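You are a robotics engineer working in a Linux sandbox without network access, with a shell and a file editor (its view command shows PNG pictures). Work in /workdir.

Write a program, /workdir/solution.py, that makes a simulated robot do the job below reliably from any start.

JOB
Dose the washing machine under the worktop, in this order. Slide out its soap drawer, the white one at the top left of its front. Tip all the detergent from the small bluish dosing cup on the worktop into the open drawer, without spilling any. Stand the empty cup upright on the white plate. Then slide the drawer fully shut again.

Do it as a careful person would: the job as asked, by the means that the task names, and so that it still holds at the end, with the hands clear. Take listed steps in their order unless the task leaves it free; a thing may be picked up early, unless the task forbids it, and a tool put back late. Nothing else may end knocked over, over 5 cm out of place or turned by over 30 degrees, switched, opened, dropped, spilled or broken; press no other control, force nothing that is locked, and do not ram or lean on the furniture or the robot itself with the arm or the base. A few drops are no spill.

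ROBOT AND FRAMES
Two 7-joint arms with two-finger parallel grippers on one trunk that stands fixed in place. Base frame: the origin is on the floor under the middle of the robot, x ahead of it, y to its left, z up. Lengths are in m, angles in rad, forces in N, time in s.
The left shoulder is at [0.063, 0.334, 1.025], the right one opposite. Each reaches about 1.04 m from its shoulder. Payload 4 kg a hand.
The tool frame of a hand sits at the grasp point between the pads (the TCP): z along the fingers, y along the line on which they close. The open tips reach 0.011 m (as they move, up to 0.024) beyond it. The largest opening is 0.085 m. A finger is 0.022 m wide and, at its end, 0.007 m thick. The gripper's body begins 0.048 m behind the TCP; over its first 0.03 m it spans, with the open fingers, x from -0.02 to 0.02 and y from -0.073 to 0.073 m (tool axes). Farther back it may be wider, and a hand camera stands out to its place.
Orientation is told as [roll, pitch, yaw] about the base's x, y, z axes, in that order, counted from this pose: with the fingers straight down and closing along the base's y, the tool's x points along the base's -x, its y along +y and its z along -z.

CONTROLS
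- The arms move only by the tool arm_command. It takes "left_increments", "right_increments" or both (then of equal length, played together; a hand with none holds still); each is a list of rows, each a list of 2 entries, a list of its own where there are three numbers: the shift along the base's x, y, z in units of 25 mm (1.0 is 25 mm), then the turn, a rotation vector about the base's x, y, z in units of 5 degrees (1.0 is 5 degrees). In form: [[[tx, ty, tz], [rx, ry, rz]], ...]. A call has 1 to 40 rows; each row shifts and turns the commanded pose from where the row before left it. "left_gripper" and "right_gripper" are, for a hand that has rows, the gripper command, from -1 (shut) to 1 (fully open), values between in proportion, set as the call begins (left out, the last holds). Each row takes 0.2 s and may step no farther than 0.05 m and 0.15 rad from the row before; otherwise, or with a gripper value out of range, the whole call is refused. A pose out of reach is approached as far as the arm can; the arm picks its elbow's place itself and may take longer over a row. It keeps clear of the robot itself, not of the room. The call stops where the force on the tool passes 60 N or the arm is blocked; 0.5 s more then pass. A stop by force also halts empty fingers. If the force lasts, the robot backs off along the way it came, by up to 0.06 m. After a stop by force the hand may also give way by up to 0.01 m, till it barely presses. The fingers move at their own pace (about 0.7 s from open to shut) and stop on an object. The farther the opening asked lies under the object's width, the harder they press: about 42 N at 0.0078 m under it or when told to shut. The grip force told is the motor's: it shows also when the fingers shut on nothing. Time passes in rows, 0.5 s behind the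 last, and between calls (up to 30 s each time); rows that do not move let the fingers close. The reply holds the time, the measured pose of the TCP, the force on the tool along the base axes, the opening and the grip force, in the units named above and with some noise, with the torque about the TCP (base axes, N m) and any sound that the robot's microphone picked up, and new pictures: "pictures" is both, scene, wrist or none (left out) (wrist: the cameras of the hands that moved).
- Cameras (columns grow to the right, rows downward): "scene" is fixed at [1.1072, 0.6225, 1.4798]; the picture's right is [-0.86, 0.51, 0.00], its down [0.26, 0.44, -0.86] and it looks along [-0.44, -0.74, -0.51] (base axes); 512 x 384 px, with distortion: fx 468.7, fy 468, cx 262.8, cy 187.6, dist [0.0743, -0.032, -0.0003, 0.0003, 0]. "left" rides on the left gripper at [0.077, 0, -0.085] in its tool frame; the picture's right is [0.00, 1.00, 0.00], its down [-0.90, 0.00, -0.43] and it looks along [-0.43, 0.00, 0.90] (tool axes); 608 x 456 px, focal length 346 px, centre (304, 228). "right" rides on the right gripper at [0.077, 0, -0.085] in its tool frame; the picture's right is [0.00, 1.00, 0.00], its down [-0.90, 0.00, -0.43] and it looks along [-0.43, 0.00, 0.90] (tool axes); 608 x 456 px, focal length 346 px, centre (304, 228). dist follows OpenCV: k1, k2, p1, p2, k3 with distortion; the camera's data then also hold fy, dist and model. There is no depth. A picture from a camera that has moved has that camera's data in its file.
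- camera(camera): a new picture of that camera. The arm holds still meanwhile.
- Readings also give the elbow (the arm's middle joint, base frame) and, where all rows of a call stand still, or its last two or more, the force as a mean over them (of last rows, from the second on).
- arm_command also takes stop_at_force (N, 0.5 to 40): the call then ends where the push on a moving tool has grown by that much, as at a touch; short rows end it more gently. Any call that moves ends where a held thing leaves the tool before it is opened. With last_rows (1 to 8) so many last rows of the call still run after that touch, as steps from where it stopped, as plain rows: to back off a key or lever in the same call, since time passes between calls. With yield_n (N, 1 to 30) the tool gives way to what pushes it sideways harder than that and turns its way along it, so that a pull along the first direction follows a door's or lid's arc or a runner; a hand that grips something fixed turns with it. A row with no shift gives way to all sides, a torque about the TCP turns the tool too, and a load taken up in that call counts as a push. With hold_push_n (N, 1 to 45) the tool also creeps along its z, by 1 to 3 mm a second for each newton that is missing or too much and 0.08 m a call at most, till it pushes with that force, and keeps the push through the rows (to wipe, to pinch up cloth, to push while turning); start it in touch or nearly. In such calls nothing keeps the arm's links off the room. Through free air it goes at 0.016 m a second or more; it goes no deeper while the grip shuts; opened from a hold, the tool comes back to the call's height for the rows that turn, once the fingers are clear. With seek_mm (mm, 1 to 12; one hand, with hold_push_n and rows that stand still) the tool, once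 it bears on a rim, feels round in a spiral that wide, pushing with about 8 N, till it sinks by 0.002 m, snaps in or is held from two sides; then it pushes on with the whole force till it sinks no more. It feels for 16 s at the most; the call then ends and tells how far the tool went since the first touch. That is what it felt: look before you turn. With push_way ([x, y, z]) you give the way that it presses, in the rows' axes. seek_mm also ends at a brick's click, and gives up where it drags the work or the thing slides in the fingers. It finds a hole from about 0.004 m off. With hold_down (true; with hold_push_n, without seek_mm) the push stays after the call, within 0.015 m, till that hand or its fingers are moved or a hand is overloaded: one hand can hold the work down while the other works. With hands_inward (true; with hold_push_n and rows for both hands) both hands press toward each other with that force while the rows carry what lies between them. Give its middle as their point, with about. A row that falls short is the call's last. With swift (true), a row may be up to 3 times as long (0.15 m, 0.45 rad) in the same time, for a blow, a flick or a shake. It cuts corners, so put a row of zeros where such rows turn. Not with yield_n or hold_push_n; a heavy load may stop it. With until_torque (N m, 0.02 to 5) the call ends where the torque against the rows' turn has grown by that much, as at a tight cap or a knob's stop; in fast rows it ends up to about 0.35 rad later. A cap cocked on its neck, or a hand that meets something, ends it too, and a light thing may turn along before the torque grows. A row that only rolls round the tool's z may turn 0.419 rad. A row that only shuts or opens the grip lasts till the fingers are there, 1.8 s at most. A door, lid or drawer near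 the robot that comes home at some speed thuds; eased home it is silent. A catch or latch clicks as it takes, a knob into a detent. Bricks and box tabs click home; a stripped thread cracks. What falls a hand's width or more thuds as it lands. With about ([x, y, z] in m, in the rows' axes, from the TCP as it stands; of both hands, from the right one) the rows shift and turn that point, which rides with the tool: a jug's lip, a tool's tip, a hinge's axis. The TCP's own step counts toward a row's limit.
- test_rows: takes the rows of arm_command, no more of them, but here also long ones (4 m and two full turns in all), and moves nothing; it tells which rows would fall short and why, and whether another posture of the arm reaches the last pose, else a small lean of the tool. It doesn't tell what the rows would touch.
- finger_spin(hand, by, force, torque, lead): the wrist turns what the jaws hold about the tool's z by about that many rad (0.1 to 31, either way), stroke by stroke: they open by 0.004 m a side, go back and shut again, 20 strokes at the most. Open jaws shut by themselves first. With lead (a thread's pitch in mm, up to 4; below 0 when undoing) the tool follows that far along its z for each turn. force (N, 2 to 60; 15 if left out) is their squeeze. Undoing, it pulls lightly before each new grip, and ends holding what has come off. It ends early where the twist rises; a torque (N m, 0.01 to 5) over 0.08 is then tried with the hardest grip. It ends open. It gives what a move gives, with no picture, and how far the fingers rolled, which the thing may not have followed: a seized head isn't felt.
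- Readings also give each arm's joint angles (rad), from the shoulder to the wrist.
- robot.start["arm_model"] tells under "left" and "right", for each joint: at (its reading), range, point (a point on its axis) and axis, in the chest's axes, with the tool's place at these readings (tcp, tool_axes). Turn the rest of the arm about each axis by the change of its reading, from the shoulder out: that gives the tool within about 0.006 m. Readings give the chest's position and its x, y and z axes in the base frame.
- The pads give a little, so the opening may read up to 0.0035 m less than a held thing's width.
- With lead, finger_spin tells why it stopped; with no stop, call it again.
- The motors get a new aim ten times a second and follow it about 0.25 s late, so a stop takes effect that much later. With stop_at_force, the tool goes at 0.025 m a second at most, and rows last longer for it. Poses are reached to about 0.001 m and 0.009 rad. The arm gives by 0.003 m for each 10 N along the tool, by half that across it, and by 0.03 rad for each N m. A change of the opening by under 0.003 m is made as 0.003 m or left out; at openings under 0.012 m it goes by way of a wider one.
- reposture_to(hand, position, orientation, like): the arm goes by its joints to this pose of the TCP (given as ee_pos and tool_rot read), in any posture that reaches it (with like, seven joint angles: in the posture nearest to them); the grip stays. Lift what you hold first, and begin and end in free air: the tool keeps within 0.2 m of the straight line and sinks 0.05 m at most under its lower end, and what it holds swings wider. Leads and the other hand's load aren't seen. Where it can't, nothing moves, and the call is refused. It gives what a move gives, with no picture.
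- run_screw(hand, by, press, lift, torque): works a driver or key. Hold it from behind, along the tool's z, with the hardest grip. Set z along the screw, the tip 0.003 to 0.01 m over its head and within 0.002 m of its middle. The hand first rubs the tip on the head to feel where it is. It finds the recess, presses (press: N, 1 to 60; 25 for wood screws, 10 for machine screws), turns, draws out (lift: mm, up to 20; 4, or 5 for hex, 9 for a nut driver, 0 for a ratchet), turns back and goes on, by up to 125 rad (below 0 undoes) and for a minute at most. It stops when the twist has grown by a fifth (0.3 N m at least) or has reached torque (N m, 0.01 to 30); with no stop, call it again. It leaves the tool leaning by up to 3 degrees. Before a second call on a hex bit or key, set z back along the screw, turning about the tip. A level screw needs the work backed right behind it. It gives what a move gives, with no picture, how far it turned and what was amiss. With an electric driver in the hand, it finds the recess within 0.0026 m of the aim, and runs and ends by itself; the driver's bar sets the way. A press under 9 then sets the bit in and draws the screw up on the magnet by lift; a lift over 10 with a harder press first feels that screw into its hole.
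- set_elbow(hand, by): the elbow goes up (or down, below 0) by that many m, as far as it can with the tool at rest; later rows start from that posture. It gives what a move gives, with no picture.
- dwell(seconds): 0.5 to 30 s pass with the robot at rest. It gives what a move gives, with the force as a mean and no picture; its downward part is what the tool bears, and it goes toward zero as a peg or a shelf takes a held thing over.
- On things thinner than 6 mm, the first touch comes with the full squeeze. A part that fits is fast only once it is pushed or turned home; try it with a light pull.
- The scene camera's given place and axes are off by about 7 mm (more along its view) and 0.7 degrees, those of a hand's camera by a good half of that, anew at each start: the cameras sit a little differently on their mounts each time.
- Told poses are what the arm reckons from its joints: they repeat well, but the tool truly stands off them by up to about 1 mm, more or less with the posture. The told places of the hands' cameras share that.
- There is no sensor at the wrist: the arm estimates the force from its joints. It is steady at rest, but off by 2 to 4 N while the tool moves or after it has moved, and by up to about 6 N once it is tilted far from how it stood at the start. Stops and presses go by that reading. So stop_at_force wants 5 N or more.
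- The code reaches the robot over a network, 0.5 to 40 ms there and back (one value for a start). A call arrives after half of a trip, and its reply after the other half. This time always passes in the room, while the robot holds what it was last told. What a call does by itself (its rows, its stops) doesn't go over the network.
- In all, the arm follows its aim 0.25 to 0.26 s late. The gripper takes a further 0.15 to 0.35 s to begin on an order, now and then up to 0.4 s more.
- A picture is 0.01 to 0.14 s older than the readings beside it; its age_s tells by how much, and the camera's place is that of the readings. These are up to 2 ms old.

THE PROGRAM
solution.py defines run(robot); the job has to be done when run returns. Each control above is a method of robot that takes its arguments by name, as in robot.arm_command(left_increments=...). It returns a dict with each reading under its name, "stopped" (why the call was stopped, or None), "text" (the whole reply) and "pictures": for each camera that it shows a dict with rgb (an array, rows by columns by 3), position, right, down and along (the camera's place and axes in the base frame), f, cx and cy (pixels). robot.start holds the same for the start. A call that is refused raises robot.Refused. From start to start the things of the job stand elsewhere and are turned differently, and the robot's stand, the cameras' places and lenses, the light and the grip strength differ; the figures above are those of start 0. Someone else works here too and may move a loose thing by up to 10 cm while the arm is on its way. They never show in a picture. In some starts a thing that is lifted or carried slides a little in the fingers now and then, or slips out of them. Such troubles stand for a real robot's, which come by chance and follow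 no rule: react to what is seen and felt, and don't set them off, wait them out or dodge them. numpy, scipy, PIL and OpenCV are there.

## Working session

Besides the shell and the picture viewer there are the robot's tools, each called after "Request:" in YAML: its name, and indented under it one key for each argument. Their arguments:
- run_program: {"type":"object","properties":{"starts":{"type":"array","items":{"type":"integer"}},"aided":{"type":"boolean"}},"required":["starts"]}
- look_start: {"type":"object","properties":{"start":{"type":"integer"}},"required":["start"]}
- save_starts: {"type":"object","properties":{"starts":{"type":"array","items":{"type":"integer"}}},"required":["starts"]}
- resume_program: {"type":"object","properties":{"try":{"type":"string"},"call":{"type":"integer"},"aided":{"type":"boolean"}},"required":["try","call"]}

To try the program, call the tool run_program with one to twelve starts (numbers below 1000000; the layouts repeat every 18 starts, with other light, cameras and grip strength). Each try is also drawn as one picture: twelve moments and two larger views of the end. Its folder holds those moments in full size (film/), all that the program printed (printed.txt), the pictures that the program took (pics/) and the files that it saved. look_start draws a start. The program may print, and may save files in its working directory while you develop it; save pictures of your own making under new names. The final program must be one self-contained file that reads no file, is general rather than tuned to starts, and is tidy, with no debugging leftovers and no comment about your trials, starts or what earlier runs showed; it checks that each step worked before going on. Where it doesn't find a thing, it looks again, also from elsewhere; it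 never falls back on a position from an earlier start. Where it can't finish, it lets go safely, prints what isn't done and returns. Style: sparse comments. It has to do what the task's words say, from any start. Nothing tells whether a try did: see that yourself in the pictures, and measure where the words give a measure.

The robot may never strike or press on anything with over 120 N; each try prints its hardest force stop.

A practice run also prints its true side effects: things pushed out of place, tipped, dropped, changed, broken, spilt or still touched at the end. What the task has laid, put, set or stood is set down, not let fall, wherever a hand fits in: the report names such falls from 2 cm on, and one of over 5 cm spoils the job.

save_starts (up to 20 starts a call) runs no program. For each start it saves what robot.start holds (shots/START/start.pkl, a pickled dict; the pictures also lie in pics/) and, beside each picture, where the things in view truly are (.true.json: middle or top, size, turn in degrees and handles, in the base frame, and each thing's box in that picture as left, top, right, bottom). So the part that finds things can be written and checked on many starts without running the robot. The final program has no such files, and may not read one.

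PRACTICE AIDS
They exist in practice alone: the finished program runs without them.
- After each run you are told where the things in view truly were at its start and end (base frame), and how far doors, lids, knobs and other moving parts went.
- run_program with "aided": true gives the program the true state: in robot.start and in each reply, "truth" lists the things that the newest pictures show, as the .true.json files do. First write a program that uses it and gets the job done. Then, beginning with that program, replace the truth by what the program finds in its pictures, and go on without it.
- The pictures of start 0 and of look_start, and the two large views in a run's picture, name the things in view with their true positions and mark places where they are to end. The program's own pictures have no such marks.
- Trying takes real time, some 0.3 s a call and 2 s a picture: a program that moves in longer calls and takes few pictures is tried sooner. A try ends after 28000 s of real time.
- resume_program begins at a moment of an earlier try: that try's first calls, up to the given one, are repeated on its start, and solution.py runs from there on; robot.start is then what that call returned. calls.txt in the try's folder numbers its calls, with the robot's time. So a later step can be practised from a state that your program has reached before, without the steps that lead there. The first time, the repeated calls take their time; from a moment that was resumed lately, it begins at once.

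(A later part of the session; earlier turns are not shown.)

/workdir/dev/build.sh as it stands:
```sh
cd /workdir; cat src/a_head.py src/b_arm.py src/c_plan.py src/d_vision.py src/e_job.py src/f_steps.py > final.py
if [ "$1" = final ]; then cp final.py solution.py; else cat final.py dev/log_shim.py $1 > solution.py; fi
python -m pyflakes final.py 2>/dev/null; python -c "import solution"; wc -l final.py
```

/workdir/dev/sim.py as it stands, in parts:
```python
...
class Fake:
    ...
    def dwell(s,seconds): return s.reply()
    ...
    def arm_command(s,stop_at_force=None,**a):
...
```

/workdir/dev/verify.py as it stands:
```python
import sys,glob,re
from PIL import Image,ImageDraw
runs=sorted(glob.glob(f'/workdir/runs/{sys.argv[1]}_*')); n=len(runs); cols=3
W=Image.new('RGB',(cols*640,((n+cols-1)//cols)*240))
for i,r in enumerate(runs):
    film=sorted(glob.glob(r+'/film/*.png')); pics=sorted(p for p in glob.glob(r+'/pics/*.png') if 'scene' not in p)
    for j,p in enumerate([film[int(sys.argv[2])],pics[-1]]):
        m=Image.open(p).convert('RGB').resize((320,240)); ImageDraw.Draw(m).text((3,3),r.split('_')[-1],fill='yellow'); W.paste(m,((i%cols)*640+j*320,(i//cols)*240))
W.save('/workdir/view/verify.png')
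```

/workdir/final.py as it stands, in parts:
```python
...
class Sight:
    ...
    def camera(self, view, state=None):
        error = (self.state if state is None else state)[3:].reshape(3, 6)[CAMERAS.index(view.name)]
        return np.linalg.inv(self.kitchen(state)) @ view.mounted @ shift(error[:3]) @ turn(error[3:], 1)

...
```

```bash
cd /workdir && cat > dev/resid.py <<'E'
import glob,sys
from PIL import Image,ImageDraw
runs=sum([sorted(glob.glob(f'/workdir/runs/{p}*')) for p in sys.argv[1:]],[]); cols=6
W=Image.new('RGB',(cols*300,((2*len(runs)+cols-1)//cols)*234))
for i,r in enumerate(runs):
    pics=sorted(p for p in glob.glob(r+'/pics/*.png') if 'scene' not in p)
    for j,(p,box) in enumerate([(pics[-3],(144,190,464,440)),(pics[-1],(204,180,404,336))]):
        m=Image.open(p).convert('RGB').crop(box).resize((300,234),Image.LANCZOS); ImageDraw.Draw(m).text((3,3),r.split('/')[-1],fill='yellow'); k=2*i+j; W.paste(m,(k%cols*300,k//cols*234))
W.save('/workdir/view/resid.png')
E
python dev/resid.py 020 017; grep " pour " runs/020_start565626/log.txt | cut -c1-200
```

```text
45 pour arm l t 91.9 p [-0.0977  0.0145  0.8778] F [ 2.7 -3.1  1.6] gap 0.0508 18.2 q [-1.67  1.29 -1.12  2.14 -0.33  0.36  2.06] 
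46 pour arm l t 100.4 p [-0.1007  0.0109  0.9006] F [ 2.7 -1.9  1.5] gap 0.0508 18.5 q [-1.39  1.24 -0.75  1.77 -0.6   1.13  1.19] 
47 pour arm l t 105.9 p [-0.0831  0.029   0.9185] F [ 1.4 -3.3  3.1] gap 0.0508 18.0 q [-1.3   1.37 -0.61  1.64 -0.82  1.43  0.56] 
48 pour dwe l t 121.5 p [-0.0832  0.029   0.9186] F [ 1.3 -3.2  3.1] gap 0.0508 18.2 q [-1.3   1.37 -0.61  1.64 -0.82  1.43  0.56] 
49 pour arm l t 128.8 p [-0.0969  0.0147  0.8776] F [ 0.4 -2.6  1.5] gap 0.0508 18.0 q [-1.66  1.28 -1.1   2.14 -0.38  0.37  2.1 ] 
50 pour arm l t 130.9 p [-0.0698  0.0425  0.9811] F [ 1.9 -2.   1.2] gap 0.0508 17.3 q [-1.67  1.04 -1.21  1.99 -0.44  0.61  1.91] 
```

View /workdir/view/resid.png

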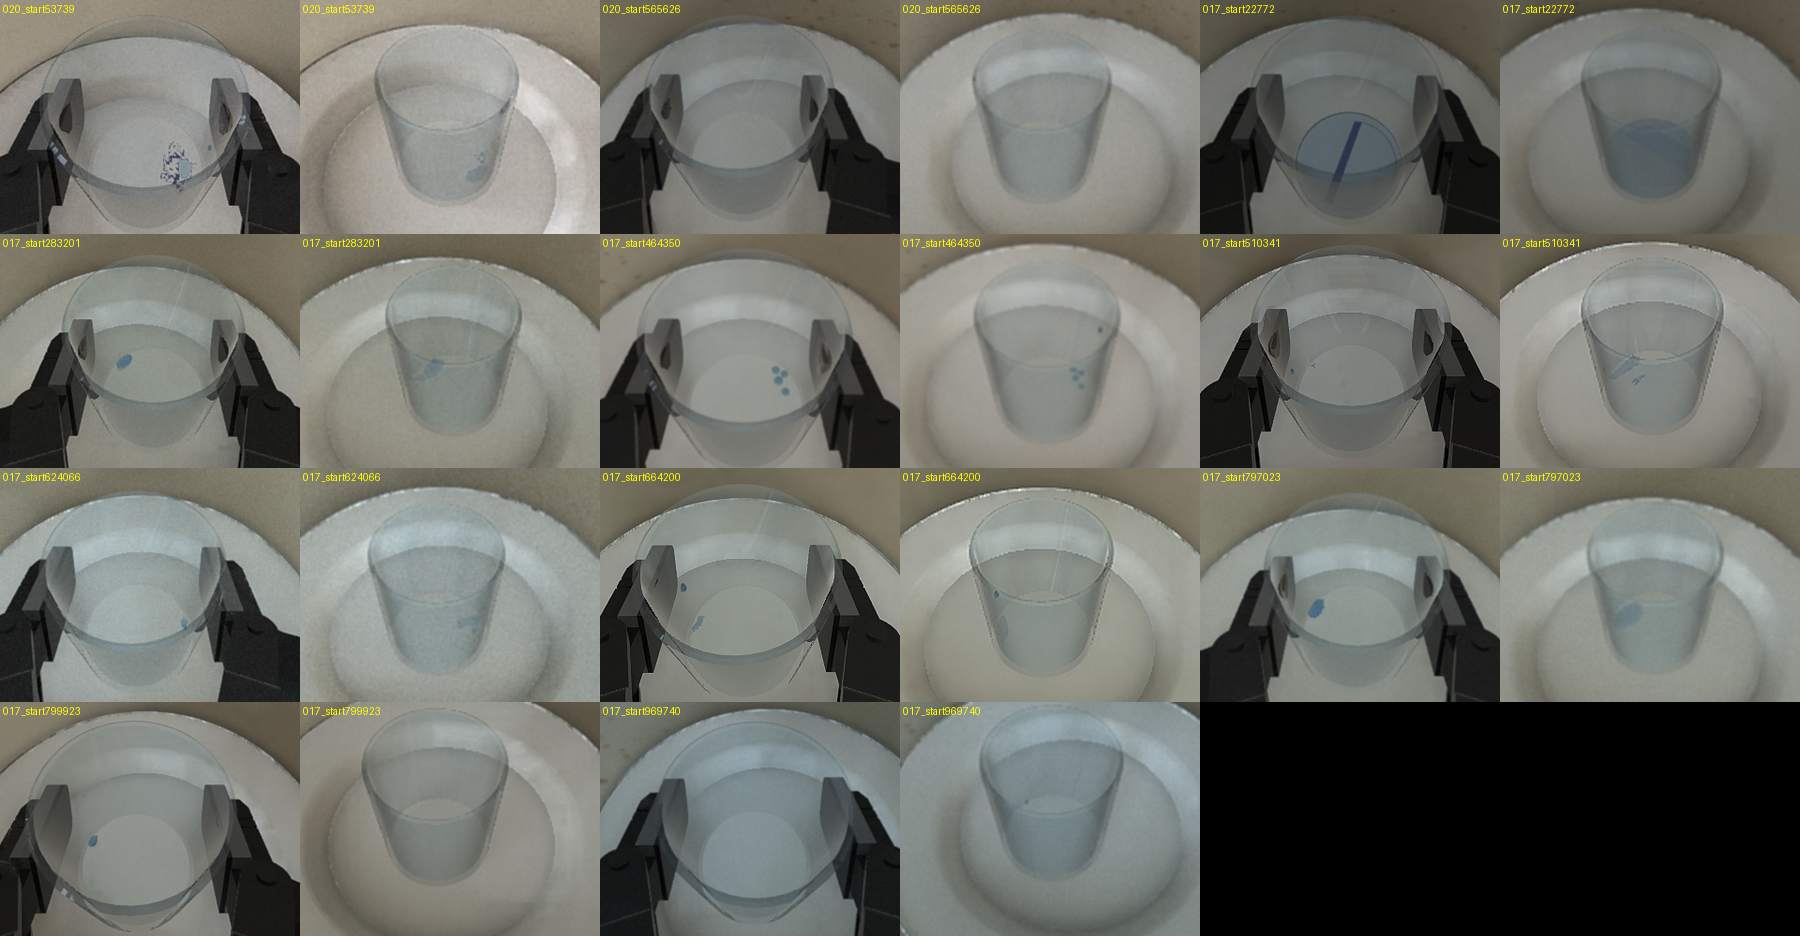

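```bash
cd /workdir && bash dev/build.sh final && diff old/final_v1.py solution.py; md5sum solution.py
```

```text
1317 final.py
1225c1225
<         self.now = self.robot.dwell(seconds=5)
---
>         self.now = self.robot.dwell(seconds=15)
070fdc7986eaacb6f6b581fc56c782be  solution.py
```

Request:
run_program:
  starts: [147618,989173,189362,645969,742846,232439,279672,430801,260864]

```text
start 147618: the program ran to its end; ended at 187 s after 75 calls; force stops 0; side effects: none; picture: runs/021_start147618/film.png
truly, at the start (base frame, m): washing machine soap drawer middle [0.687, -0.117, 0.77], slid to 0.0 (shut 0.0, open 0.2); detergent dosing cup middle [0.841, -0.177, 0.93], turned -151.0 degrees; white side plate middle [0.968, -0.006, 0.91], turned -37.0 degrees; washing machine program dial middle [0.497, -0.178, 0.776], turned to -0.0 degrees (shut 0.0, open 315.0)
truly, at the end (base frame, m): washing machine soap drawer middle [0.687, -0.117, 0.77], slid to -0.0 (shut 0.0, open 0.2); detergent dosing cup middle [0.969, -0.004, 0.935], turned -120.0 degrees; white side plate middle [0.968, -0.006, 0.91], turned -37.0 degrees; washing machine program dial middle [0.497, -0.178, 0.776], turned to -0.0 degrees (shut 0.0, open 315.0); washing machine door middle [0.497, -0.189, 0.442], turned to 0.0 degrees (shut 0.0, open 130.0)
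truly, parts that move: washing machine soap drawer slides from 0 (shut) to 200 (open) mm: 0 at the start, 0 to 178.5 on the way, -0 at the end; washing machine program dial turns from 0 (shut) to 315 (open) degrees: -0 at the start, -0 to -0 on the way, -0 at the end; dishwasher start key slides from 0 (shut) to 3 (open) mm: -0 at the start, -0 to -0 on the way, -0 at the end; washing machine power button slides from 0 (shut) to 2 (open) mm: -0 at the start, -0 to -0 on the way, -0 at the end; dishwasher programme key slides from 0 (shut) to 3 (open) mm: -0 at the start, -0 to -0 on the way, -0 at the end; washing machine door turns from 0 (shut) to 130 (open) degrees: 0 at the start, 0 to 0 on the way, 0 at the end; oven door turns from 0 (shut) to 88 (open) degrees: -0 at the start, -0 to -0 on the way, -0 at the end; dishwasher upper rack slides from 0 (shut) to 380 (open) mm: 0 at the start, 0 to 0 on the way, 0 at the end
Done.

start 989173: the program ran to its end; ended at 191 s after 81 calls; force stops 0; side effects: none; picture: runs/021_start989173/film.png
truly, at the start (base frame, m): washing machine soap drawer middle [0.723, -0.082, 0.77], slid to 0.0 (shut 0.0, open 0.2); detergent dosing cup middle [0.617, -0.215, 0.93], turned -67.0 degrees; white side plate middle [0.844, -0.276, 0.91], turned -4.0 degrees; washing machine power button middle [0.43, -0.257, 0.76], slid to -0.0 (shut 0.0, open 0.002); washing machine program dial middle [0.532, -0.143, 0.776], turned to -0.0 degrees (shut 0.0, open 315.0); washing machine start button middle [0.356, -0.331, 0.76], slid to -0.0 (shut 0.0, open 0.002)
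truly, at the end (base frame, m): washing machine soap drawer middle [0.723, -0.082, 0.77], slid to -0.0 (shut 0.0, open 0.2); detergent dosing cup middle [0.842, -0.273, 0.935], turned -67.0 degrees; white side plate middle [0.844, -0.276, 0.91], turned -4.0 degrees; washing machine program dial middle [0.532, -0.143, 0.776], turned to -0.0 degrees (shut 0.0, open 315.0); washing machine door middle [0.533, -0.154, 0.442], turned to 0.0 degrees (shut 0.0, open 130.0)
truly, parts that move: washing machine soap drawer slides from 0 (shut) to 200 (open) mm: 0 at the start, 0 to 180.9 on the way, -0 at the end; washing machine power button slides from 0 (shut) to 2 (open) mm: -0 at the start, -0 to -0 on the way, -0 at the end; washing machine program dial turns from 0 (shut) to 315 (open) degrees: -0 at the start, -0 to -0 on the way, -0 at the end; washing machine start button slides from 0 (shut) to 2 (open) mm: -0 at the start, -0 to -0 on the way, -0 at the end; dishwasher start key slides from 0 (shut) to 3 (open) mm: -0 at the start, -0 to -0 on the way, -0 at the end; washing machine door turns from 0 (shut) to 130 (open) degrees: 0 at the start, 0 to 0 on the way, 0 at the end; oven mode dial turns from 0 (shut) to 270 (open) degrees: 0 at the start, 0 to 0 on the way, 0 at the end; oven door turns from 0 (shut) to 88 (open) degrees: -0 at the start, -0 to -0 on the way, -0 at the end
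Done.

start 189362: the program ran to its end; ended at 178 s after 73 calls; force stops 0; side effects: none; picture: runs/021_start189362/film.png
truly, at the start (base frame, m): washing machine soap drawer middle [0.669, 0.403, 0.77], slid to 0.0 (shut 0.0, open 0.2); detergent dosing cup middle [0.647, 0.174, 0.93], turned -156.0 degrees; white side plate middle [0.717, 0.764, 0.91], turned 133.0 degrees; washing machine power button middle [0.586, 0.072, 0.76], slid to -0.0 (shut 0.0, open 0.002); washing machine start button middle [0.586, -0.033, 0.76], slid to -0.0 (shut 0.0, open 0.002); washing machine program dial middle [0.578, 0.225, 0.776], turned to -0.0 degrees (shut 0.0, open 315.0)
truly, at the end (base frame, m): washing machine soap drawer middle [0.669, 0.403, 0.77], slid to -0.0 (shut 0.0, open 0.2); detergent dosing cup middle [0.714, 0.767, 0.935], turned -112.0 degrees; white side plate middle [0.717, 0.764, 0.91], turned 133.0 degrees; washing machine program dial middle [0.578, 0.225, 0.776], turned to -0.0 degrees (shut 0.0, open 315.0); washing machine door middle [0.585, 0.218, 0.442], turned to 0.0 degrees (shut 0.0, open 130.0)
truly, parts that move: washing machine soap drawer slides from 0 (shut) to 200 (open) mm: 0 at the start, 0 to 178.3 on the way, -0 at the end; washing machine power button slides from 0 (shut) to 2 (open) mm: -0 at the start, -0 to -0 on the way, -0 at the end; washing machine start button slides from 0 (shut) to 2 (open) mm: -0 at the start, -0 to -0 on the way, -0 at the end; washing machine program dial turns from 0 (shut) to 315 (open) degrees: -0 at the start, -0 to -0 on the way, -0 at the end; dishwasher start key slides from 0 (shut) to 3 (open) mm: -0 at the start, -0 to -0 on the way, -0 at the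 end; dishwasher programme key slides from 0 (shut) to 3 (open) mm: -0 at the start, -0 to -0 on the way, -0 at the end; washing machine door turns from 0 (shut) to 130 (open) degrees: 0 at the start, 0 to 0 on the way, 0 at the end; dishwasher upper rack slides from 0 (shut) to 380 (open) mm: 0 at the start, 0 to 0 on the way, 0 at the end
Done.

start 645969: the program ran to its end; ended at 164 s after 67 calls; force stops 0; side effects: none; picture: runs/021_start645969/film.png
truly, at the start (base frame, m): washing machine soap drawer middle [0.669, 0.103, 0.77], slid to 0.0 (shut 0.0, open 0.2); detergent dosing cup middle [0.619, -0.239, 0.93], turned -129.0 degrees; white side plate middle [0.83, 0.299, 0.91], turned -21.0 degrees; dishwasher start key middle [0.303, 0.296, 0.75], slid to -0.0 (shut 0.0, open 0.003); dishwasher programme key middle [0.303, 0.365, 0.75], slid to -0.0 (shut 0.0, open 0.003)
truly, at the end (base frame, m): washing machine soap drawer middle [0.669, 0.103, 0.77], slid to -0.0 (shut 0.0, open 0.2); detergent dosing cup middle [0.829, 0.302, 0.935], turned -69.0 degrees; white side plate middle [0.83, 0.299, 0.91], turned -21.0 degrees; washing machine program dial middle [0.578, -0.075, 0.776], turned to -0.0 degrees (shut 0.0, open 315.0); dishwasher start key middle [0.303, 0.296, 0.75], slid to -0.0 (shut 0.0, open 0.003); dishwasher programme key middle [0.303, 0.365, 0.75], slid to -0.0 (shut 0.0, open 0.003); washing machine power button middle [0.586, -0.228, 0.76], slid to -0.0 (shut 0.0, open 0.002); washing machine door middle [0.585, -0.082, 0.442], turned to 0.0 degrees (shut 0.0, open 130.0)
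truly, parts that move: washing machine soap drawer slides from 0 (shut) to 200 (open) mm: 0 at the start, 0 to 178.9 on the way, -0 at the end; dishwasher start key slides from 0 (shut) to 3 (open) mm: -0 at the start, -0 to -0 on the way, -0 at the end; dishwasher programme key slides from 0 (shut) to 3 (open) mm: -0 at the start, -0 to -0 on the way, -0 at the end; washing machine program dial turns from 0 (shut) to 315 (open) degrees: -0 at the start, -0 to -0 on the way, -0 at the end; washing machine power button slides from 0 (shut) to 2 (open) mm: -0 at the start, -0 to -0 on the way, -0 at the end; washing machine start button slides from 0 (shut) to 2 (open) mm: -0 at the start, -0 to -0 on the way, -0 at the end; washing machine door turns from 0 (shut) to 130 (open) degrees: 0 at the start, 0 to 0 on the way, 0 at the end; dishwasher upper rack slides from 0 (shut) to 380 (open) mm: 0 at the start, 0 to 0 on the way, 0 at the end
Done.

start 742846: the program ran to its end; ended at 169 s after 71 calls; force stops 0; side effects: none; picture: runs/021_start742846/film.png
truly, at the start (base frame, m): washing machine soap drawer middle [0.758, -0.188, 0.77], slid to 0.0 (shut 0.0, open 0.2); detergent dosing cup middle [0.729, -0.464, 0.93], turned 18.0 degrees; white side plate middle [0.918, -0.089, 0.91], turned 28.0 degrees; washing machine program dial middle [0.568, -0.249, 0.776], turned to -0.0 degrees (shut 0.0, open 315.0); washing machine power button middle [0.466, -0.363, 0.76], slid to -0.0 (shut 0.0, open 0.002)
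truly, at the end (base frame, m): washing machine soap drawer middle [0.758, -0.188, 0.77], slid to -0.0 (shut 0.0, open 0.2); detergent dosing cup middle [0.914, -0.083, 0.935], turned 33.0 degrees; white side plate middle [0.918, -0.089, 0.91], turned 28.0 degrees; washing machine program dial middle [0.568, -0.249, 0.776], turned to -0.0 degrees (shut 0.0, open 315.0); dishwasher start key middle [0.635, 0.207, 0.75], slid to -0.0 (shut 0.0, open 0.003); dishwasher programme key middle [0.685, 0.257, 0.75], slid to -0.0 (shut 0.0, open 0.003); washing machine door middle [0.568, -0.26, 0.442], turned to 0.0 degrees (shut 0.0, open 130.0)
truly, parts that move: washing machine soap drawer slides from 0 (shut) to 200 (open) mm: 0 at the start, 0 to 180.3 on the way, -0 at the end; washing machine program dial turns from 0 (shut) to 315 (open) degrees: -0 at the start, -0 to -0 on the way, -0 at the end; washing machine power button slides from 0 (shut) to 2 (open) mm: -0 at the start, -0 to -0 on the way, -0 at the end; washing machine start button slides from 0 (shut) to 2 (open) mm: -0 at the start, -0 to -0 on the way, -0 at the end; dishwasher start key slides from 0 (shut) to 3 (open) mm: -0 at the start, -0 to -0 on the way, -0 at the end; dishwasher programme key slides from 0 (shut) to 3 (open) mm: -0 at the start, -0 to -0 on the way, -0 at the end; washing machine door turns from 0 (shut) to 130 (open) degrees: 0 at the start, 0 to 0 on the way, 0 at the end
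Done.

start 232439: the program ran to its end; ended at 171 s after 71 calls; force stops 0; side effects: none; picture: runs/021_start232439/film.png
truly, at the start (base frame, m): washing machine soap drawer middle [0.966, -0.091, 0.77], slid to 0.0 (shut 0.0, open 0.2); detergent dosing cup middle [0.875, -0.062, 0.93], turned 159.0 degrees; white side plate middle [0.701, 0.354, 0.91], turned -118.0 degrees
truly, at the end (base frame, m): washing machine soap drawer middle [0.966, -0.091, 0.77], slid to -0.0 (shut 0.0, open 0.2); detergent dosing cup middle [0.695, 0.356, 0.935], turned 147.0 degrees; white side plate middle [0.701, 0.354, 0.91], turned -118.0 degrees; washing machine program dial middle [1.027, -0.281, 0.776], turned to -0.0 degrees (shut 0.0, open 315.0); dishwasher start key middle [0.571, -0.214, 0.75], slid to -0.0 (shut 0.0, open 0.003); dishwasher programme key middle [0.521, -0.164, 0.75], slid to -0.0 (shut 0.0, open 0.003); kitchen tap lever middle [0.268, 0.848, 0.964], turned to 0.0 degrees (shut 0.0, open 46.0); washing machine door middle [1.038, -0.281, 0.442], turned to 0.0 degrees (shut 0.0, open 130.0)
truly, parts that move: washing machine soap drawer slides from 0 (shut) to 200 (open) mm: 0 at the start, 0 to 179.5 on the way, -0 at the end; dishwasher programme key slides from 0 (shut) to 3 (open) mm: -0 at the start, -0 to -0 on the way, -0 at the end; dishwasher start key slides from 0 (shut) to 3 (open) mm: -0 at the start, -0 to -0 on the way, -0 at the end; washing machine program dial turns from 0 (shut) to 315 (open) degrees: -0 at the start, -0 to -0 on the way, -0 at the end; washing machine power button slides from 0 (shut) to 2 (open) mm: -0 at the start, -0 to -0 on the way, -0 at the end; washing machine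 door turns from 0 (shut) to 130 (open) degrees: 0 at the start, 0 to 0 on the way, 0 at the end; kitchen tap lever turns from 0 (shut) to 46 (open) degrees: 0 at the start, 0 to 0 on the way, 0 at the end
Done.

start 279672: the program ran to its end; ended at 189 s after 77 calls; force stops 0; side effects: none; picture: runs/021_start279672/film.png
truly, at the start (base frame, m): washing machine soap drawer middle [0.453, -0.619, 0.77], slid to 0.0 (shut 0.0, open 0.2); detergent dosing cup middle [0.25, -0.855, 0.93], turned -173.0 degrees; white side plate middle [0.703, -0.721, 0.91], turned -141.0 degrees
truly, at the end (base frame, m): washing machine soap drawer middle [0.453, -0.619, 0.77], slid to -0.0 (shut 0.0, open 0.2); detergent dosing cup middle [0.706, -0.719, 0.935], turned -145.0 degrees; white side plate middle [0.703, -0.721, 0.91], turned -141.0 degrees; washing machine program dial middle [0.275, -0.528, 0.776], turned to -0.0 degrees (shut 0.0, open 315.0); dishwasher start key middle [0.645, -0.253, 0.75], slid to -0.0 (shut 0.0, open 0.003); dishwasher programme key middle [0.715, -0.253, 0.75], slid to -0.0 (shut 0.0, open 0.003); washing machine door middle [0.268, -0.535, 0.442], turned to 0.0 degrees (shut 0.0, open 130.0)
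truly, parts that move: washing machine soap drawer slides from 0 (shut) to 200 (open) mm: 0 at the start, 0 to 179.1 on the way, -0 at the end; dishwasher start key slides from 0 (shut) to 3 (open) mm: -0 at the start, -0 to -0 on the way, -0 at the end; dishwasher programme key slides from 0 (shut) to 3 (open) mm: -0 at the start, -0 to -0 on the way, -0 at the end; washing machine program dial turns from 0 (shut) to 315 (open) degrees: -0 at the start, -0 to -0 on the way, -0 at the end; washing machine power button slides from 0 (shut) to 2 (open) mm: -0 at the start, -0 to -0 on the way, -0 at the end; washing machine start button slides from 0 (shut) to 2 (open) mm: -0 at the start, -0 to -0 on the way, -0 at the end; washing machine door turns from 0 (shut) to 130 (open) degrees: 0 at the start, 0 to 0 on the way, 0 at the end; dishwasher upper rack slides from 0 (shut) to 380 (open) mm: 0 at the start, 0 to 0 on the way, 0 at the end
Done.

start 430801: the program ran to its end; ended at 186 s after 78 calls; force stops 0; side effects: none; picture: runs/021_start430801/film.png
truly, at the start (base frame, m): washing machine soap drawer middle [0.723, -0.082, 0.77], slid to 0.0 (shut 0.0, open 0.2); detergent dosing cup middle [0.624, -0.322, 0.93], turned 97.0 degrees; white side plate middle [0.899, -0.049, 0.91], turned -60.0 degrees; washing machine program dial middle [0.532, -0.143, 0.776], turned to -0.0 degrees (shut 0.0, open 315.0); washing machine power button middle [0.43, -0.257, 0.76], slid to -0.0 (shut 0.0, open 0.002); washing machine start button middle [0.356, -0.331, 0.76], slid to -0.0 (shut 0.0, open 0.002)
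truly, at the end (base frame, m): washing machine soap drawer middle [0.723, -0.082, 0.77], slid to -0.0 (shut 0.0, open 0.2); detergent dosing cup middle [0.898, -0.05, 0.935], turned 112.0 degrees; white side plate middle [0.899, -0.049, 0.91], turned -60.0 degrees; washing machine program dial middle [0.532, -0.143, 0.776], turned to -0.0 degrees (shut 0.0, open 315.0); washing machine door middle [0.533, -0.154, 0.442], turned to 0.0 degrees (shut 0.0, open 130.0)
truly, parts that move: washing machine soap drawer slides from 0 (shut) to 200 (open) mm: 0 at the start, 0 to 180.6 on the way, -0 at the end; washing machine program dial turns from 0 (shut) to 315 (open) degrees: -0 at the start, -0 to -0 on the way, -0 at the end; washing machine power button slides from 0 (shut) to 2 (open) mm: -0 at the start, -0 to -0 on the way, -0 at the end; washing machine start button slides from 0 (shut) to 2 (open) mm: -0 at the start, -0 to -0 on the way, -0 at the end; dishwasher start key slides from 0 (shut) to 3 (open) mm: -0 at the start, -0 to -0 on the way, -0 at the end; dishwasher programme key slides from 0 (shut) to 3 (open) mm: -0 at the start, -0 to -0 on the way, -0 at the end; washing machine door turns from 0 (shut) to 130 (open) degrees: 0 at the start, 0 to 0 on the way, 0 at the end; oven door turns from 0 (shut) to 88 (open) degrees: -0 at the start, -0 to -0 on the way, -0 at the end
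Done.

start 260864: the program ran to its end; ended at 174 s after 74 calls; force stops 0; side effects: none; picture: runs/021_start260864/film.png
truly, at the start (base frame, m): washing machine soap drawer middle [0.793, -0.082, 0.77], slid to 0.0 (shut 0.0, open 0.2); detergent dosing cup middle [0.577, -0.208, 0.93], turned 91.0 degrees; white side plate middle [0.983, -0.006, 0.91], turned -87.0 degrees
truly, at the end (base frame, m): washing machine soap drawer middle [0.793, -0.082, 0.77], slid to -0.0 (shut 0.0, open 0.2); detergent dosing cup middle [0.988, -0.004, 0.935], turned 106.0 degrees; white side plate middle [0.983, -0.006, 0.91], turned -87.0 degrees; washing machine program dial middle [0.603, -0.143, 0.776], turned to -0.0 degrees (shut 0.0, open 315.0); dishwasher start key middle [0.67, 0.313, 0.75], slid to -0.0 (shut 0.0, open 0.003); washing machine door middle [0.603, -0.154, 0.442], turned to 0.0 degrees (shut 0.0, open 130.0)
truly, parts that move: washing machine soap drawer slides from 0 (shut) to 200 (open) mm: 0 at the start, 0 to 180.4 on the way, -0 at the end; washing machine program dial turns from 0 (shut) to 315 (open) degrees: -0 at the start, -0 to -0 on the way, -0 at the end; washing machine power button slides from 0 (shut) to 2 (open) mm: -0 at the start, -0 to -0 on the way, -0 at the end; washing machine start button slides from 0 (shut) to 2 (open) mm: -0 at the start, -0 to -0 on the way, -0 at the end; dishwasher start key slides from 0 (shut) to 3 (open) mm: -0 at the start, -0 to -0 on the way, -0 at the end; dishwasher programme key slides from 0 (shut) to 3 (open) mm: -0 at the start, -0 to -0 on the way, -0 at the end; washing machine door turns from 0 (shut) to 130 (open) degrees: 0 at the start, 0 to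 0 on the way, 0 at the end
Done.
```

```bash
cd /workdir && md5sum solution.py final.py && ls runs | tail -10 && python dev/verify.py 021 9 && python dev/resid.py 021
```

```text
070fdc7986eaacb6f6b581fc56c782be  solution.py
070fdc7986eaacb6f6b581fc56c782be  final.py
020_start565626
021_start147618
021_start189362
021_start232439
021_start260864
021_start279672
021_start430801
021_start645969
021_start742846
021_start989173
```

View /workdir/view/verify.png

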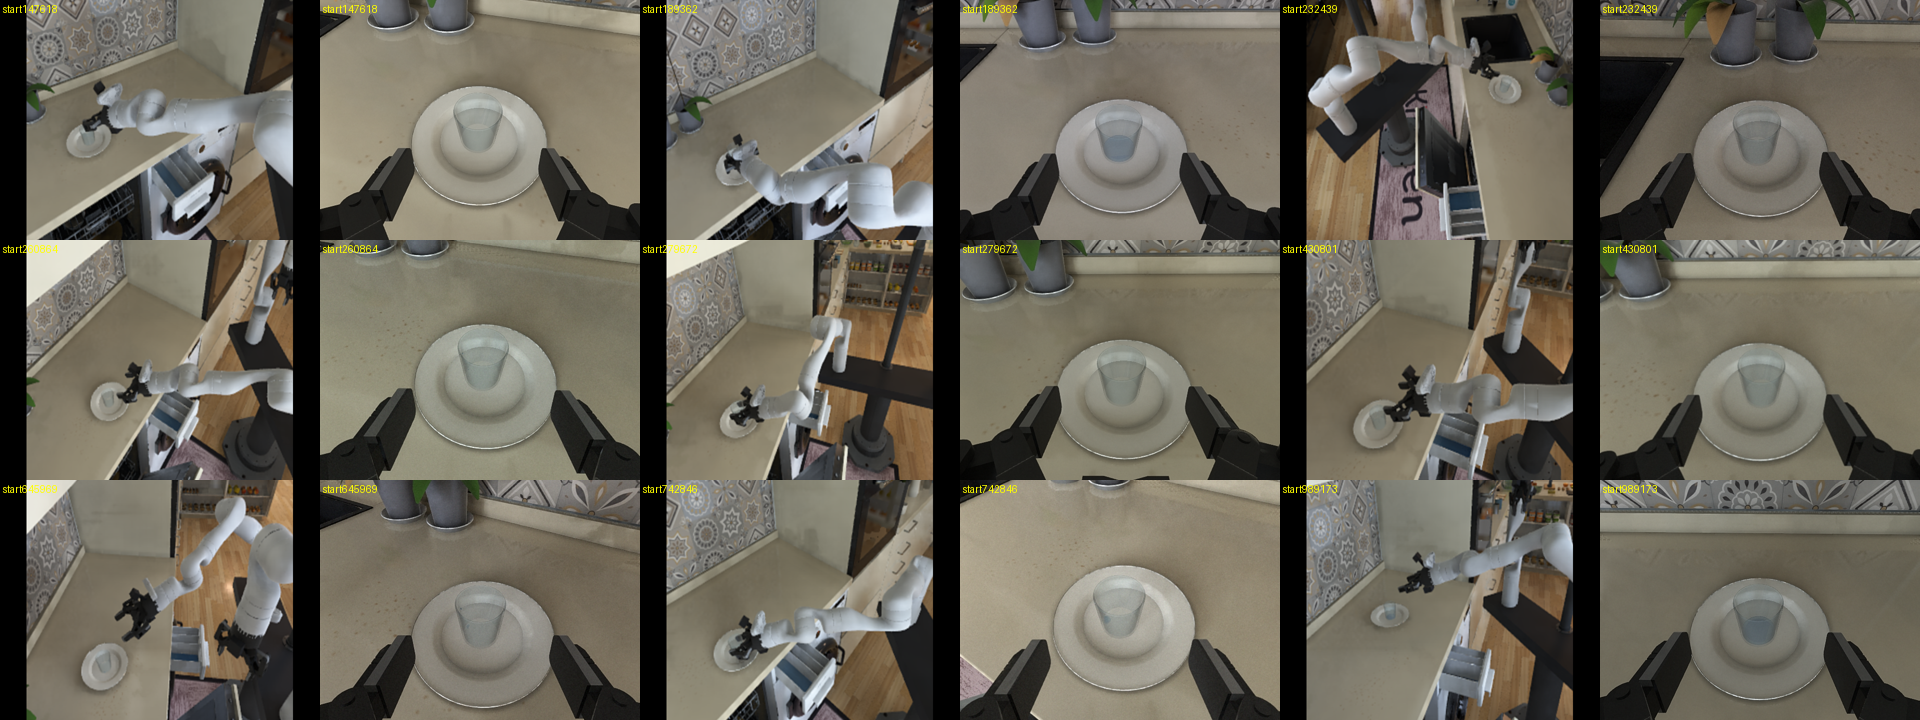

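View /workdir/view/resid.png

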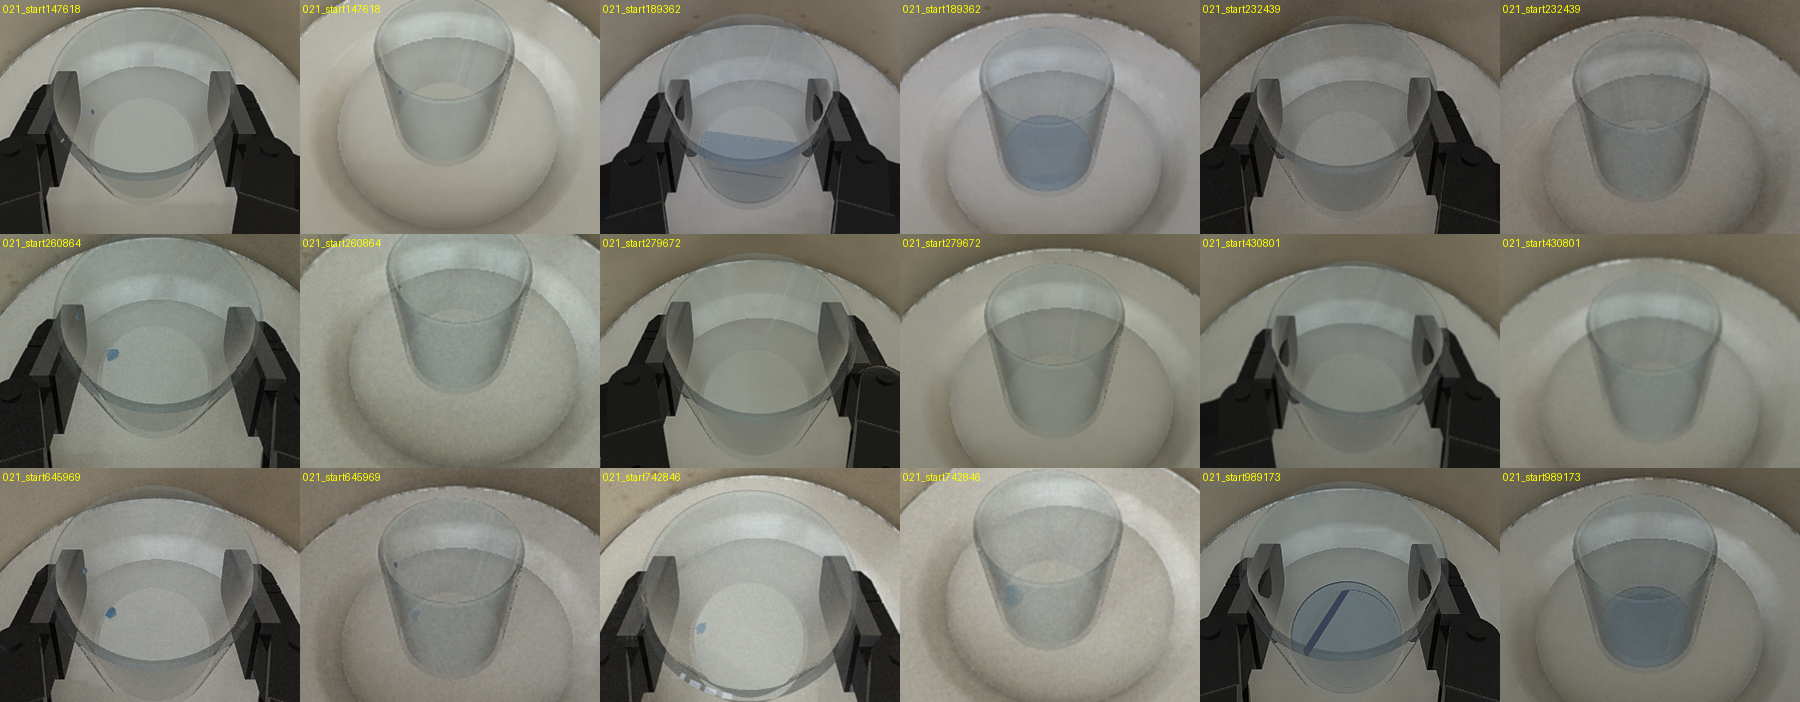

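```bash
cd /workdir && cp solution.py old/final_v2.py && for s in 989173 189362; do grep -A7 dwell runs/021_start$s/calls.txt | tr '\n' ';'; echo; ls runs/021_start$s/pics | grep png | tail -7 | tr '\n' ' '; echo; done
cat > solution.py <<'E'
import numpy as np
from PIL import Image
from scipy.spatial.transform import Rotation
def run(robot):
    r = robot.dwell(seconds=0.5)
    h = 'left' if 0.043 < r['left_finger_gap'] < 0.06 and r['left_gripper_force'] > 5 else 'right'
    R = Rotation.from_euler('xyz', r[h + '_tool_rot']).as_matrix() @ np.diag([-1, 1, -1])
    a = R[:, 2] * [1, 1, 0]; a /= np.linalg.norm(a)
    robot.arm_command(**{h + '_increments': [[[0, 0, 0.3], [0, 0, 0]]] * 7})
    done = 0
    for deg in (0, 3, 6, 12, 24, 45):
        if deg: robot.arm_command(**{h + '_increments': [[[0, 0, 0], (a * (deg - done) / 50).tolist()]] * 10})
        done = deg
        robot.dwell(seconds=2)
        Image.fromarray(np.uint8(robot.camera(camera=h)['pictures'][h]['rgb'])).save(f'tilt_{deg:02d}.png')
    print(h, r[h + '_finger_gap'], r[h + '_tool_rot'])
E
```

```text
49 116.8 s dwell;50 124.1 s arm_command;51 126.2 s arm_command;52 126.3 s camera;53 133.2 s arm_command;54 133.2 s camera;55 134.2 s arm_command;56 134.2 s camera;
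068_scene.png 071_left.png 073_left.png 075_left.png 077_left.png 081_left.png 084_left.png 
46 114.6 s dwell;47 121.9 s arm_command;48 124.0 s arm_command;49 124.0 s camera;50 130.8 s arm_command;51 130.8 s camera;52 131.8 s arm_command;53 131.8 s camera;
055_left.png 066_scene.png 069_left.png 071_left.png 073_left.png 077_left.png 080_left.png 
```

```bash
cd /workdir && md5sum solution.py old/final_v2.py && cat solution.py | head -80 && ls && ls runs 2>/dev/null | tail
```

```text
73f3620fbf98a54a4e13d0e057228bc7  solution.py
070fdc7986eaacb6f6b581fc56c782be  old/final_v2.py
import numpy as np
from PIL import Image
from scipy.spatial.transform import Rotation
def run(robot):
    r = robot.dwell(seconds=0.5)
    h = 'left' if 0.043 < r['left_finger_gap'] < 0.06 and r['left_gripper_force'] > 5 else 'right'
    R = Rotation.from_euler('xyz', r[h + '_tool_rot']).as_matrix() @ np.diag([-1, 1, -1])
    a = R[:, 2] * [1, 1, 0]; a /= np.linalg.norm(a)
    robot.arm_command(**{h + '_increments': [[[0, 0, 0.3], [0, 0, 0]]] * 7})
    done = 0
    for deg in (0, 3, 6, 12, 24, 45):
        if deg: robot.arm_command(**{h + '_increments': [[[0, 0, 0], (a * (deg - done) / 50).tolist()]] * 10})
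        done = deg
        robot.dwell(seconds=2)
        Image.fromarray(np.uint8(robot.camera(camera=h)['pictures'][h]['rgb'])).save(f'tilt_{deg:02d}.png')
    print(h, r[h + '_finger_gap'], r[h + '_tool_rot'])
dev
final.py
old
pics
runs
shots
solution.py
src
start0
view
020_start565626
021_start147618
021_start189362
021_start232439
021_start260864
021_start279672
021_start430801
021_start645969
021_start742846
021_start989173
```

Request:
resume_program:
  try: "021_start989173"
  call: 54

```text
start 989173: the program ran to its end; ended at 165 s after 19 calls; force stops 0; side effects: dosing cup tipped; dosing cup is still touched; picture: runs/022_start989173/film.png
truly, at the start (base frame, m): washing machine soap drawer middle [0.723, -0.082, 0.77], slid to 0.0 (shut 0.0, open 0.2); detergent dosing cup middle [0.617, -0.215, 0.93], turned -67.0 degrees; white side plate middle [0.844, -0.276, 0.91], turned -4.0 degrees; washing machine power button middle [0.43, -0.257, 0.76], slid to -0.0 (shut 0.0, open 0.002); washing machine program dial middle [0.532, -0.143, 0.776], turned to -0.0 degrees (shut 0.0, open 315.0); washing machine start button middle [0.356, -0.331, 0.76], slid to -0.0 (shut 0.0, open 0.002)
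truly, at the end (base frame, m): washing machine soap drawer middle [0.595, 0.046, 0.77], slid to 0.1809 (shut 0.0, open 0.2); detergent dosing cup middle [0.865, -0.244, 1.029], turned -61.0 degrees; white side plate middle [0.844, -0.276, 0.91], turned -4.0 degrees; oven mode dial middle [0.211, -0.452, 1.395], turned to 0.0 degrees (shut 0.0, open 270.0); washing machine program dial middle [0.532, -0.143, 0.776], turned to -0.0 degrees (shut 0.0, open 315.0); oven door middle [0.112, -0.593, 1.108], turned to -0.0 degrees (shut 0.0, open 88.0)
truly, parts that move: washing machine soap drawer slides from 0 (shut) to 200 (open) mm: 0 at the start, 0 to 180.9 on the way, 180.9 at the end; washing machine power button slides from 0 (shut) to 2 (open) mm: -0 at the start, -0 to -0 on the way, -0 at the end; washing machine program dial turns from 0 (shut) to 315 (open) degrees: -0 at the start, -0 to -0 on the way, -0 at the end; washing machine start button slides from 0 (shut) to 2 (open) mm: -0 at the start, -0 to -0 on the way, -0 at the end; dishwasher start key slides from 0 (shut) to 3 (open) mm: -0 at the start, -0 to -0 on the way, -0 at the end; washing machine door turns from 0 (shut) to 130 (open) degrees: 0 at the start, 0 to 0 on the way, 0 at the end; oven door turns from 0 (shut) to 88 (open) degrees: -0 at the start, -0 to -0 on the way, -0 at the end; oven mode dial turns from 0 (shut) to 270 (open) degrees: 0 at the start, 0 to 0 on the way, 0 at the end
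left 0.0497 [0.009, 1.18, 2.365]
```

```bash
cd /workdir && sed -n 40,70p runs/021_start989173/calls.txt | cut -c1-200
```

```text
40 76.3 s arm_command
41 76.3 s camera
42 78.3 s arm_command
43 78.3 s camera
44 84.0 s arm_command
45 84.1 s camera
46 87.2 s arm_command
47 95.7 s arm_command
48 101.3 s arm_command
49 116.8 s dwell
50 124.1 s arm_command
51 126.2 s arm_command
52 126.3 s camera
53 133.2 s arm_command
54 133.2 s camera
55 134.2 s arm_command
56 134.2 s camera
57 135.6 s arm_command
58 135.6 s camera
59 136.8 s arm_command
60 136.8 s camera
61 143.0 s arm_command
62 145.6 s arm_command
63 145.6 s camera
64 147.0 s arm_command
65 150.1 s arm_command
66 150.1 s camera
67 151.5 s arm_command
68 155.3 s reposture_to
69 157.5 s reposture_to
70 159.7 s reposture_to
```

```bash
cd /workdir && ls runs/022_start989173 && python -c "
from PIL import Image
import glob
fs=sorted(glob.glob('runs/022_start989173/**/tilt_*.png',recursive=True)); print(fs)
W=Image.new('RGB',(608*3,456*2))
for i,f in enumerate(fs): W.paste(Image.open(f),((i%3)*608,(i//3)*456))
W.save('view/tilt.png')
"
```

```text
calls.txt
film
film.png
pics
printed.txt
solution.py
tilt_00.png
tilt_03.png
tilt_06.png
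tilt_12.png
tilt_24.png
tilt_45.png
['runs/022_start989173/tilt_00.png', 'runs/022_start989173/tilt_03.png', 'runs/022_start989173/tilt_06.png', 'runs/022_start989173/tilt_12.png', 'runs/022_start989173/tilt_24.png', 'runs/022_start989173/tilt_45.png']
```

View /workdir/view/tilt.png

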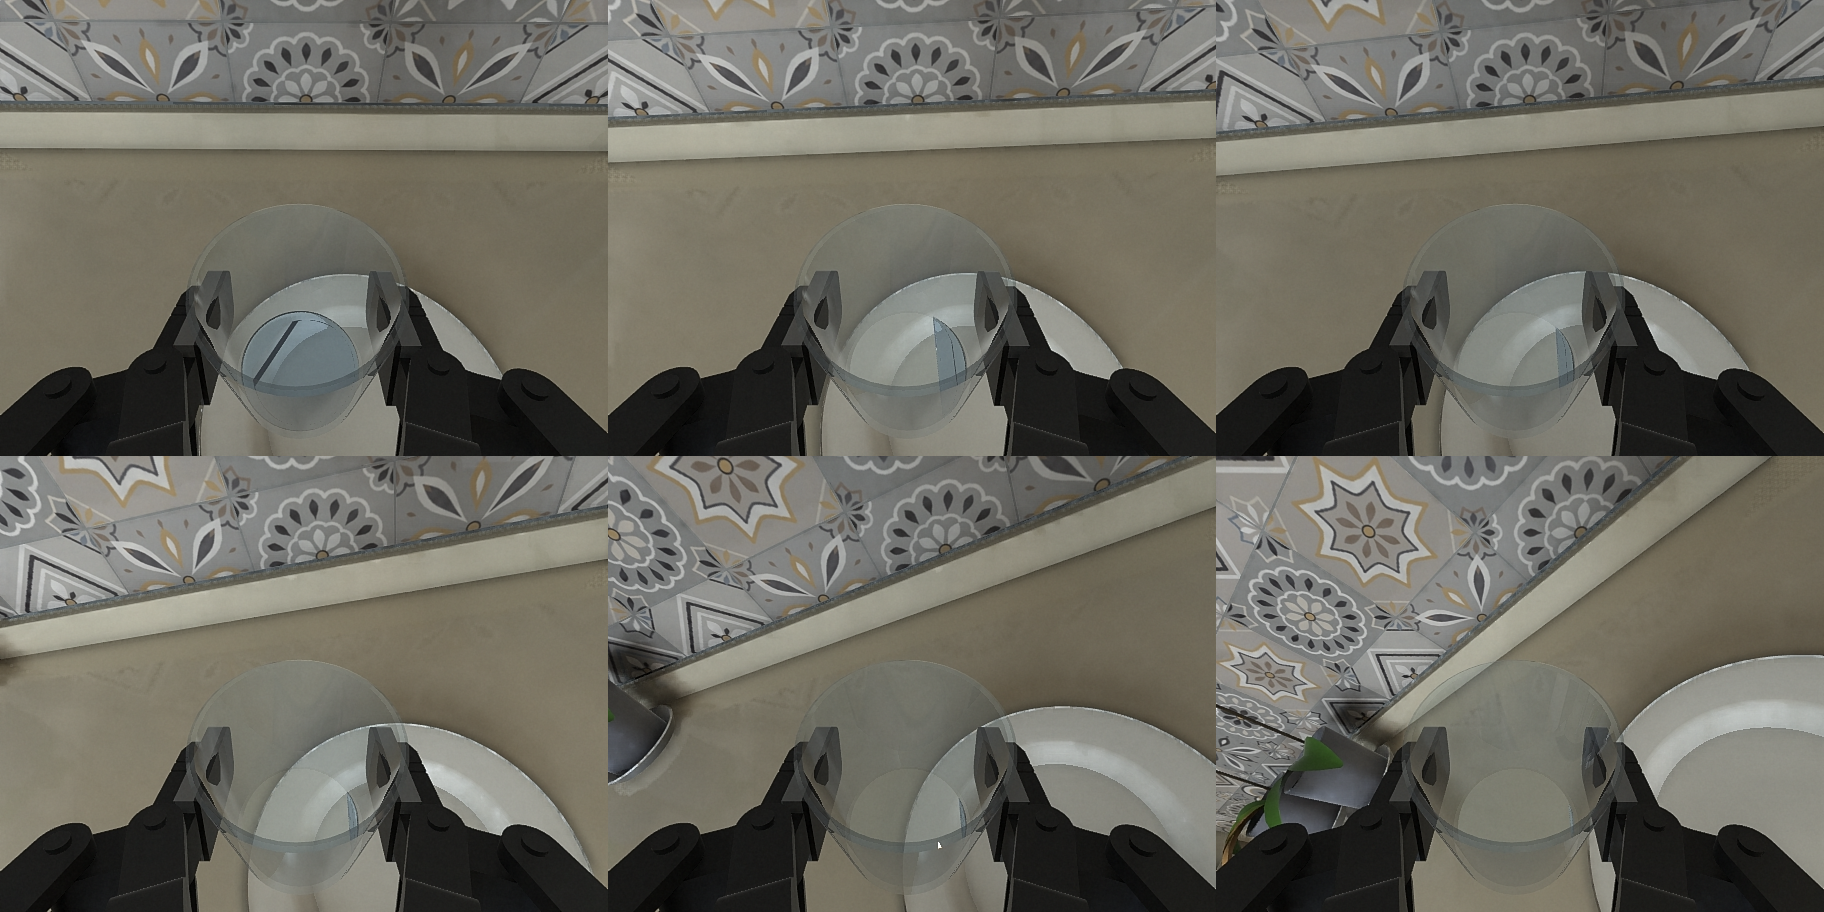

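```bash
cd /workdir && cp old/final_v2.py solution.py && md5sum solution.py && wc -l solution.py
```

```text
070fdc7986eaacb6f6b581fc56c782be  solution.py
1317 solution.py
```

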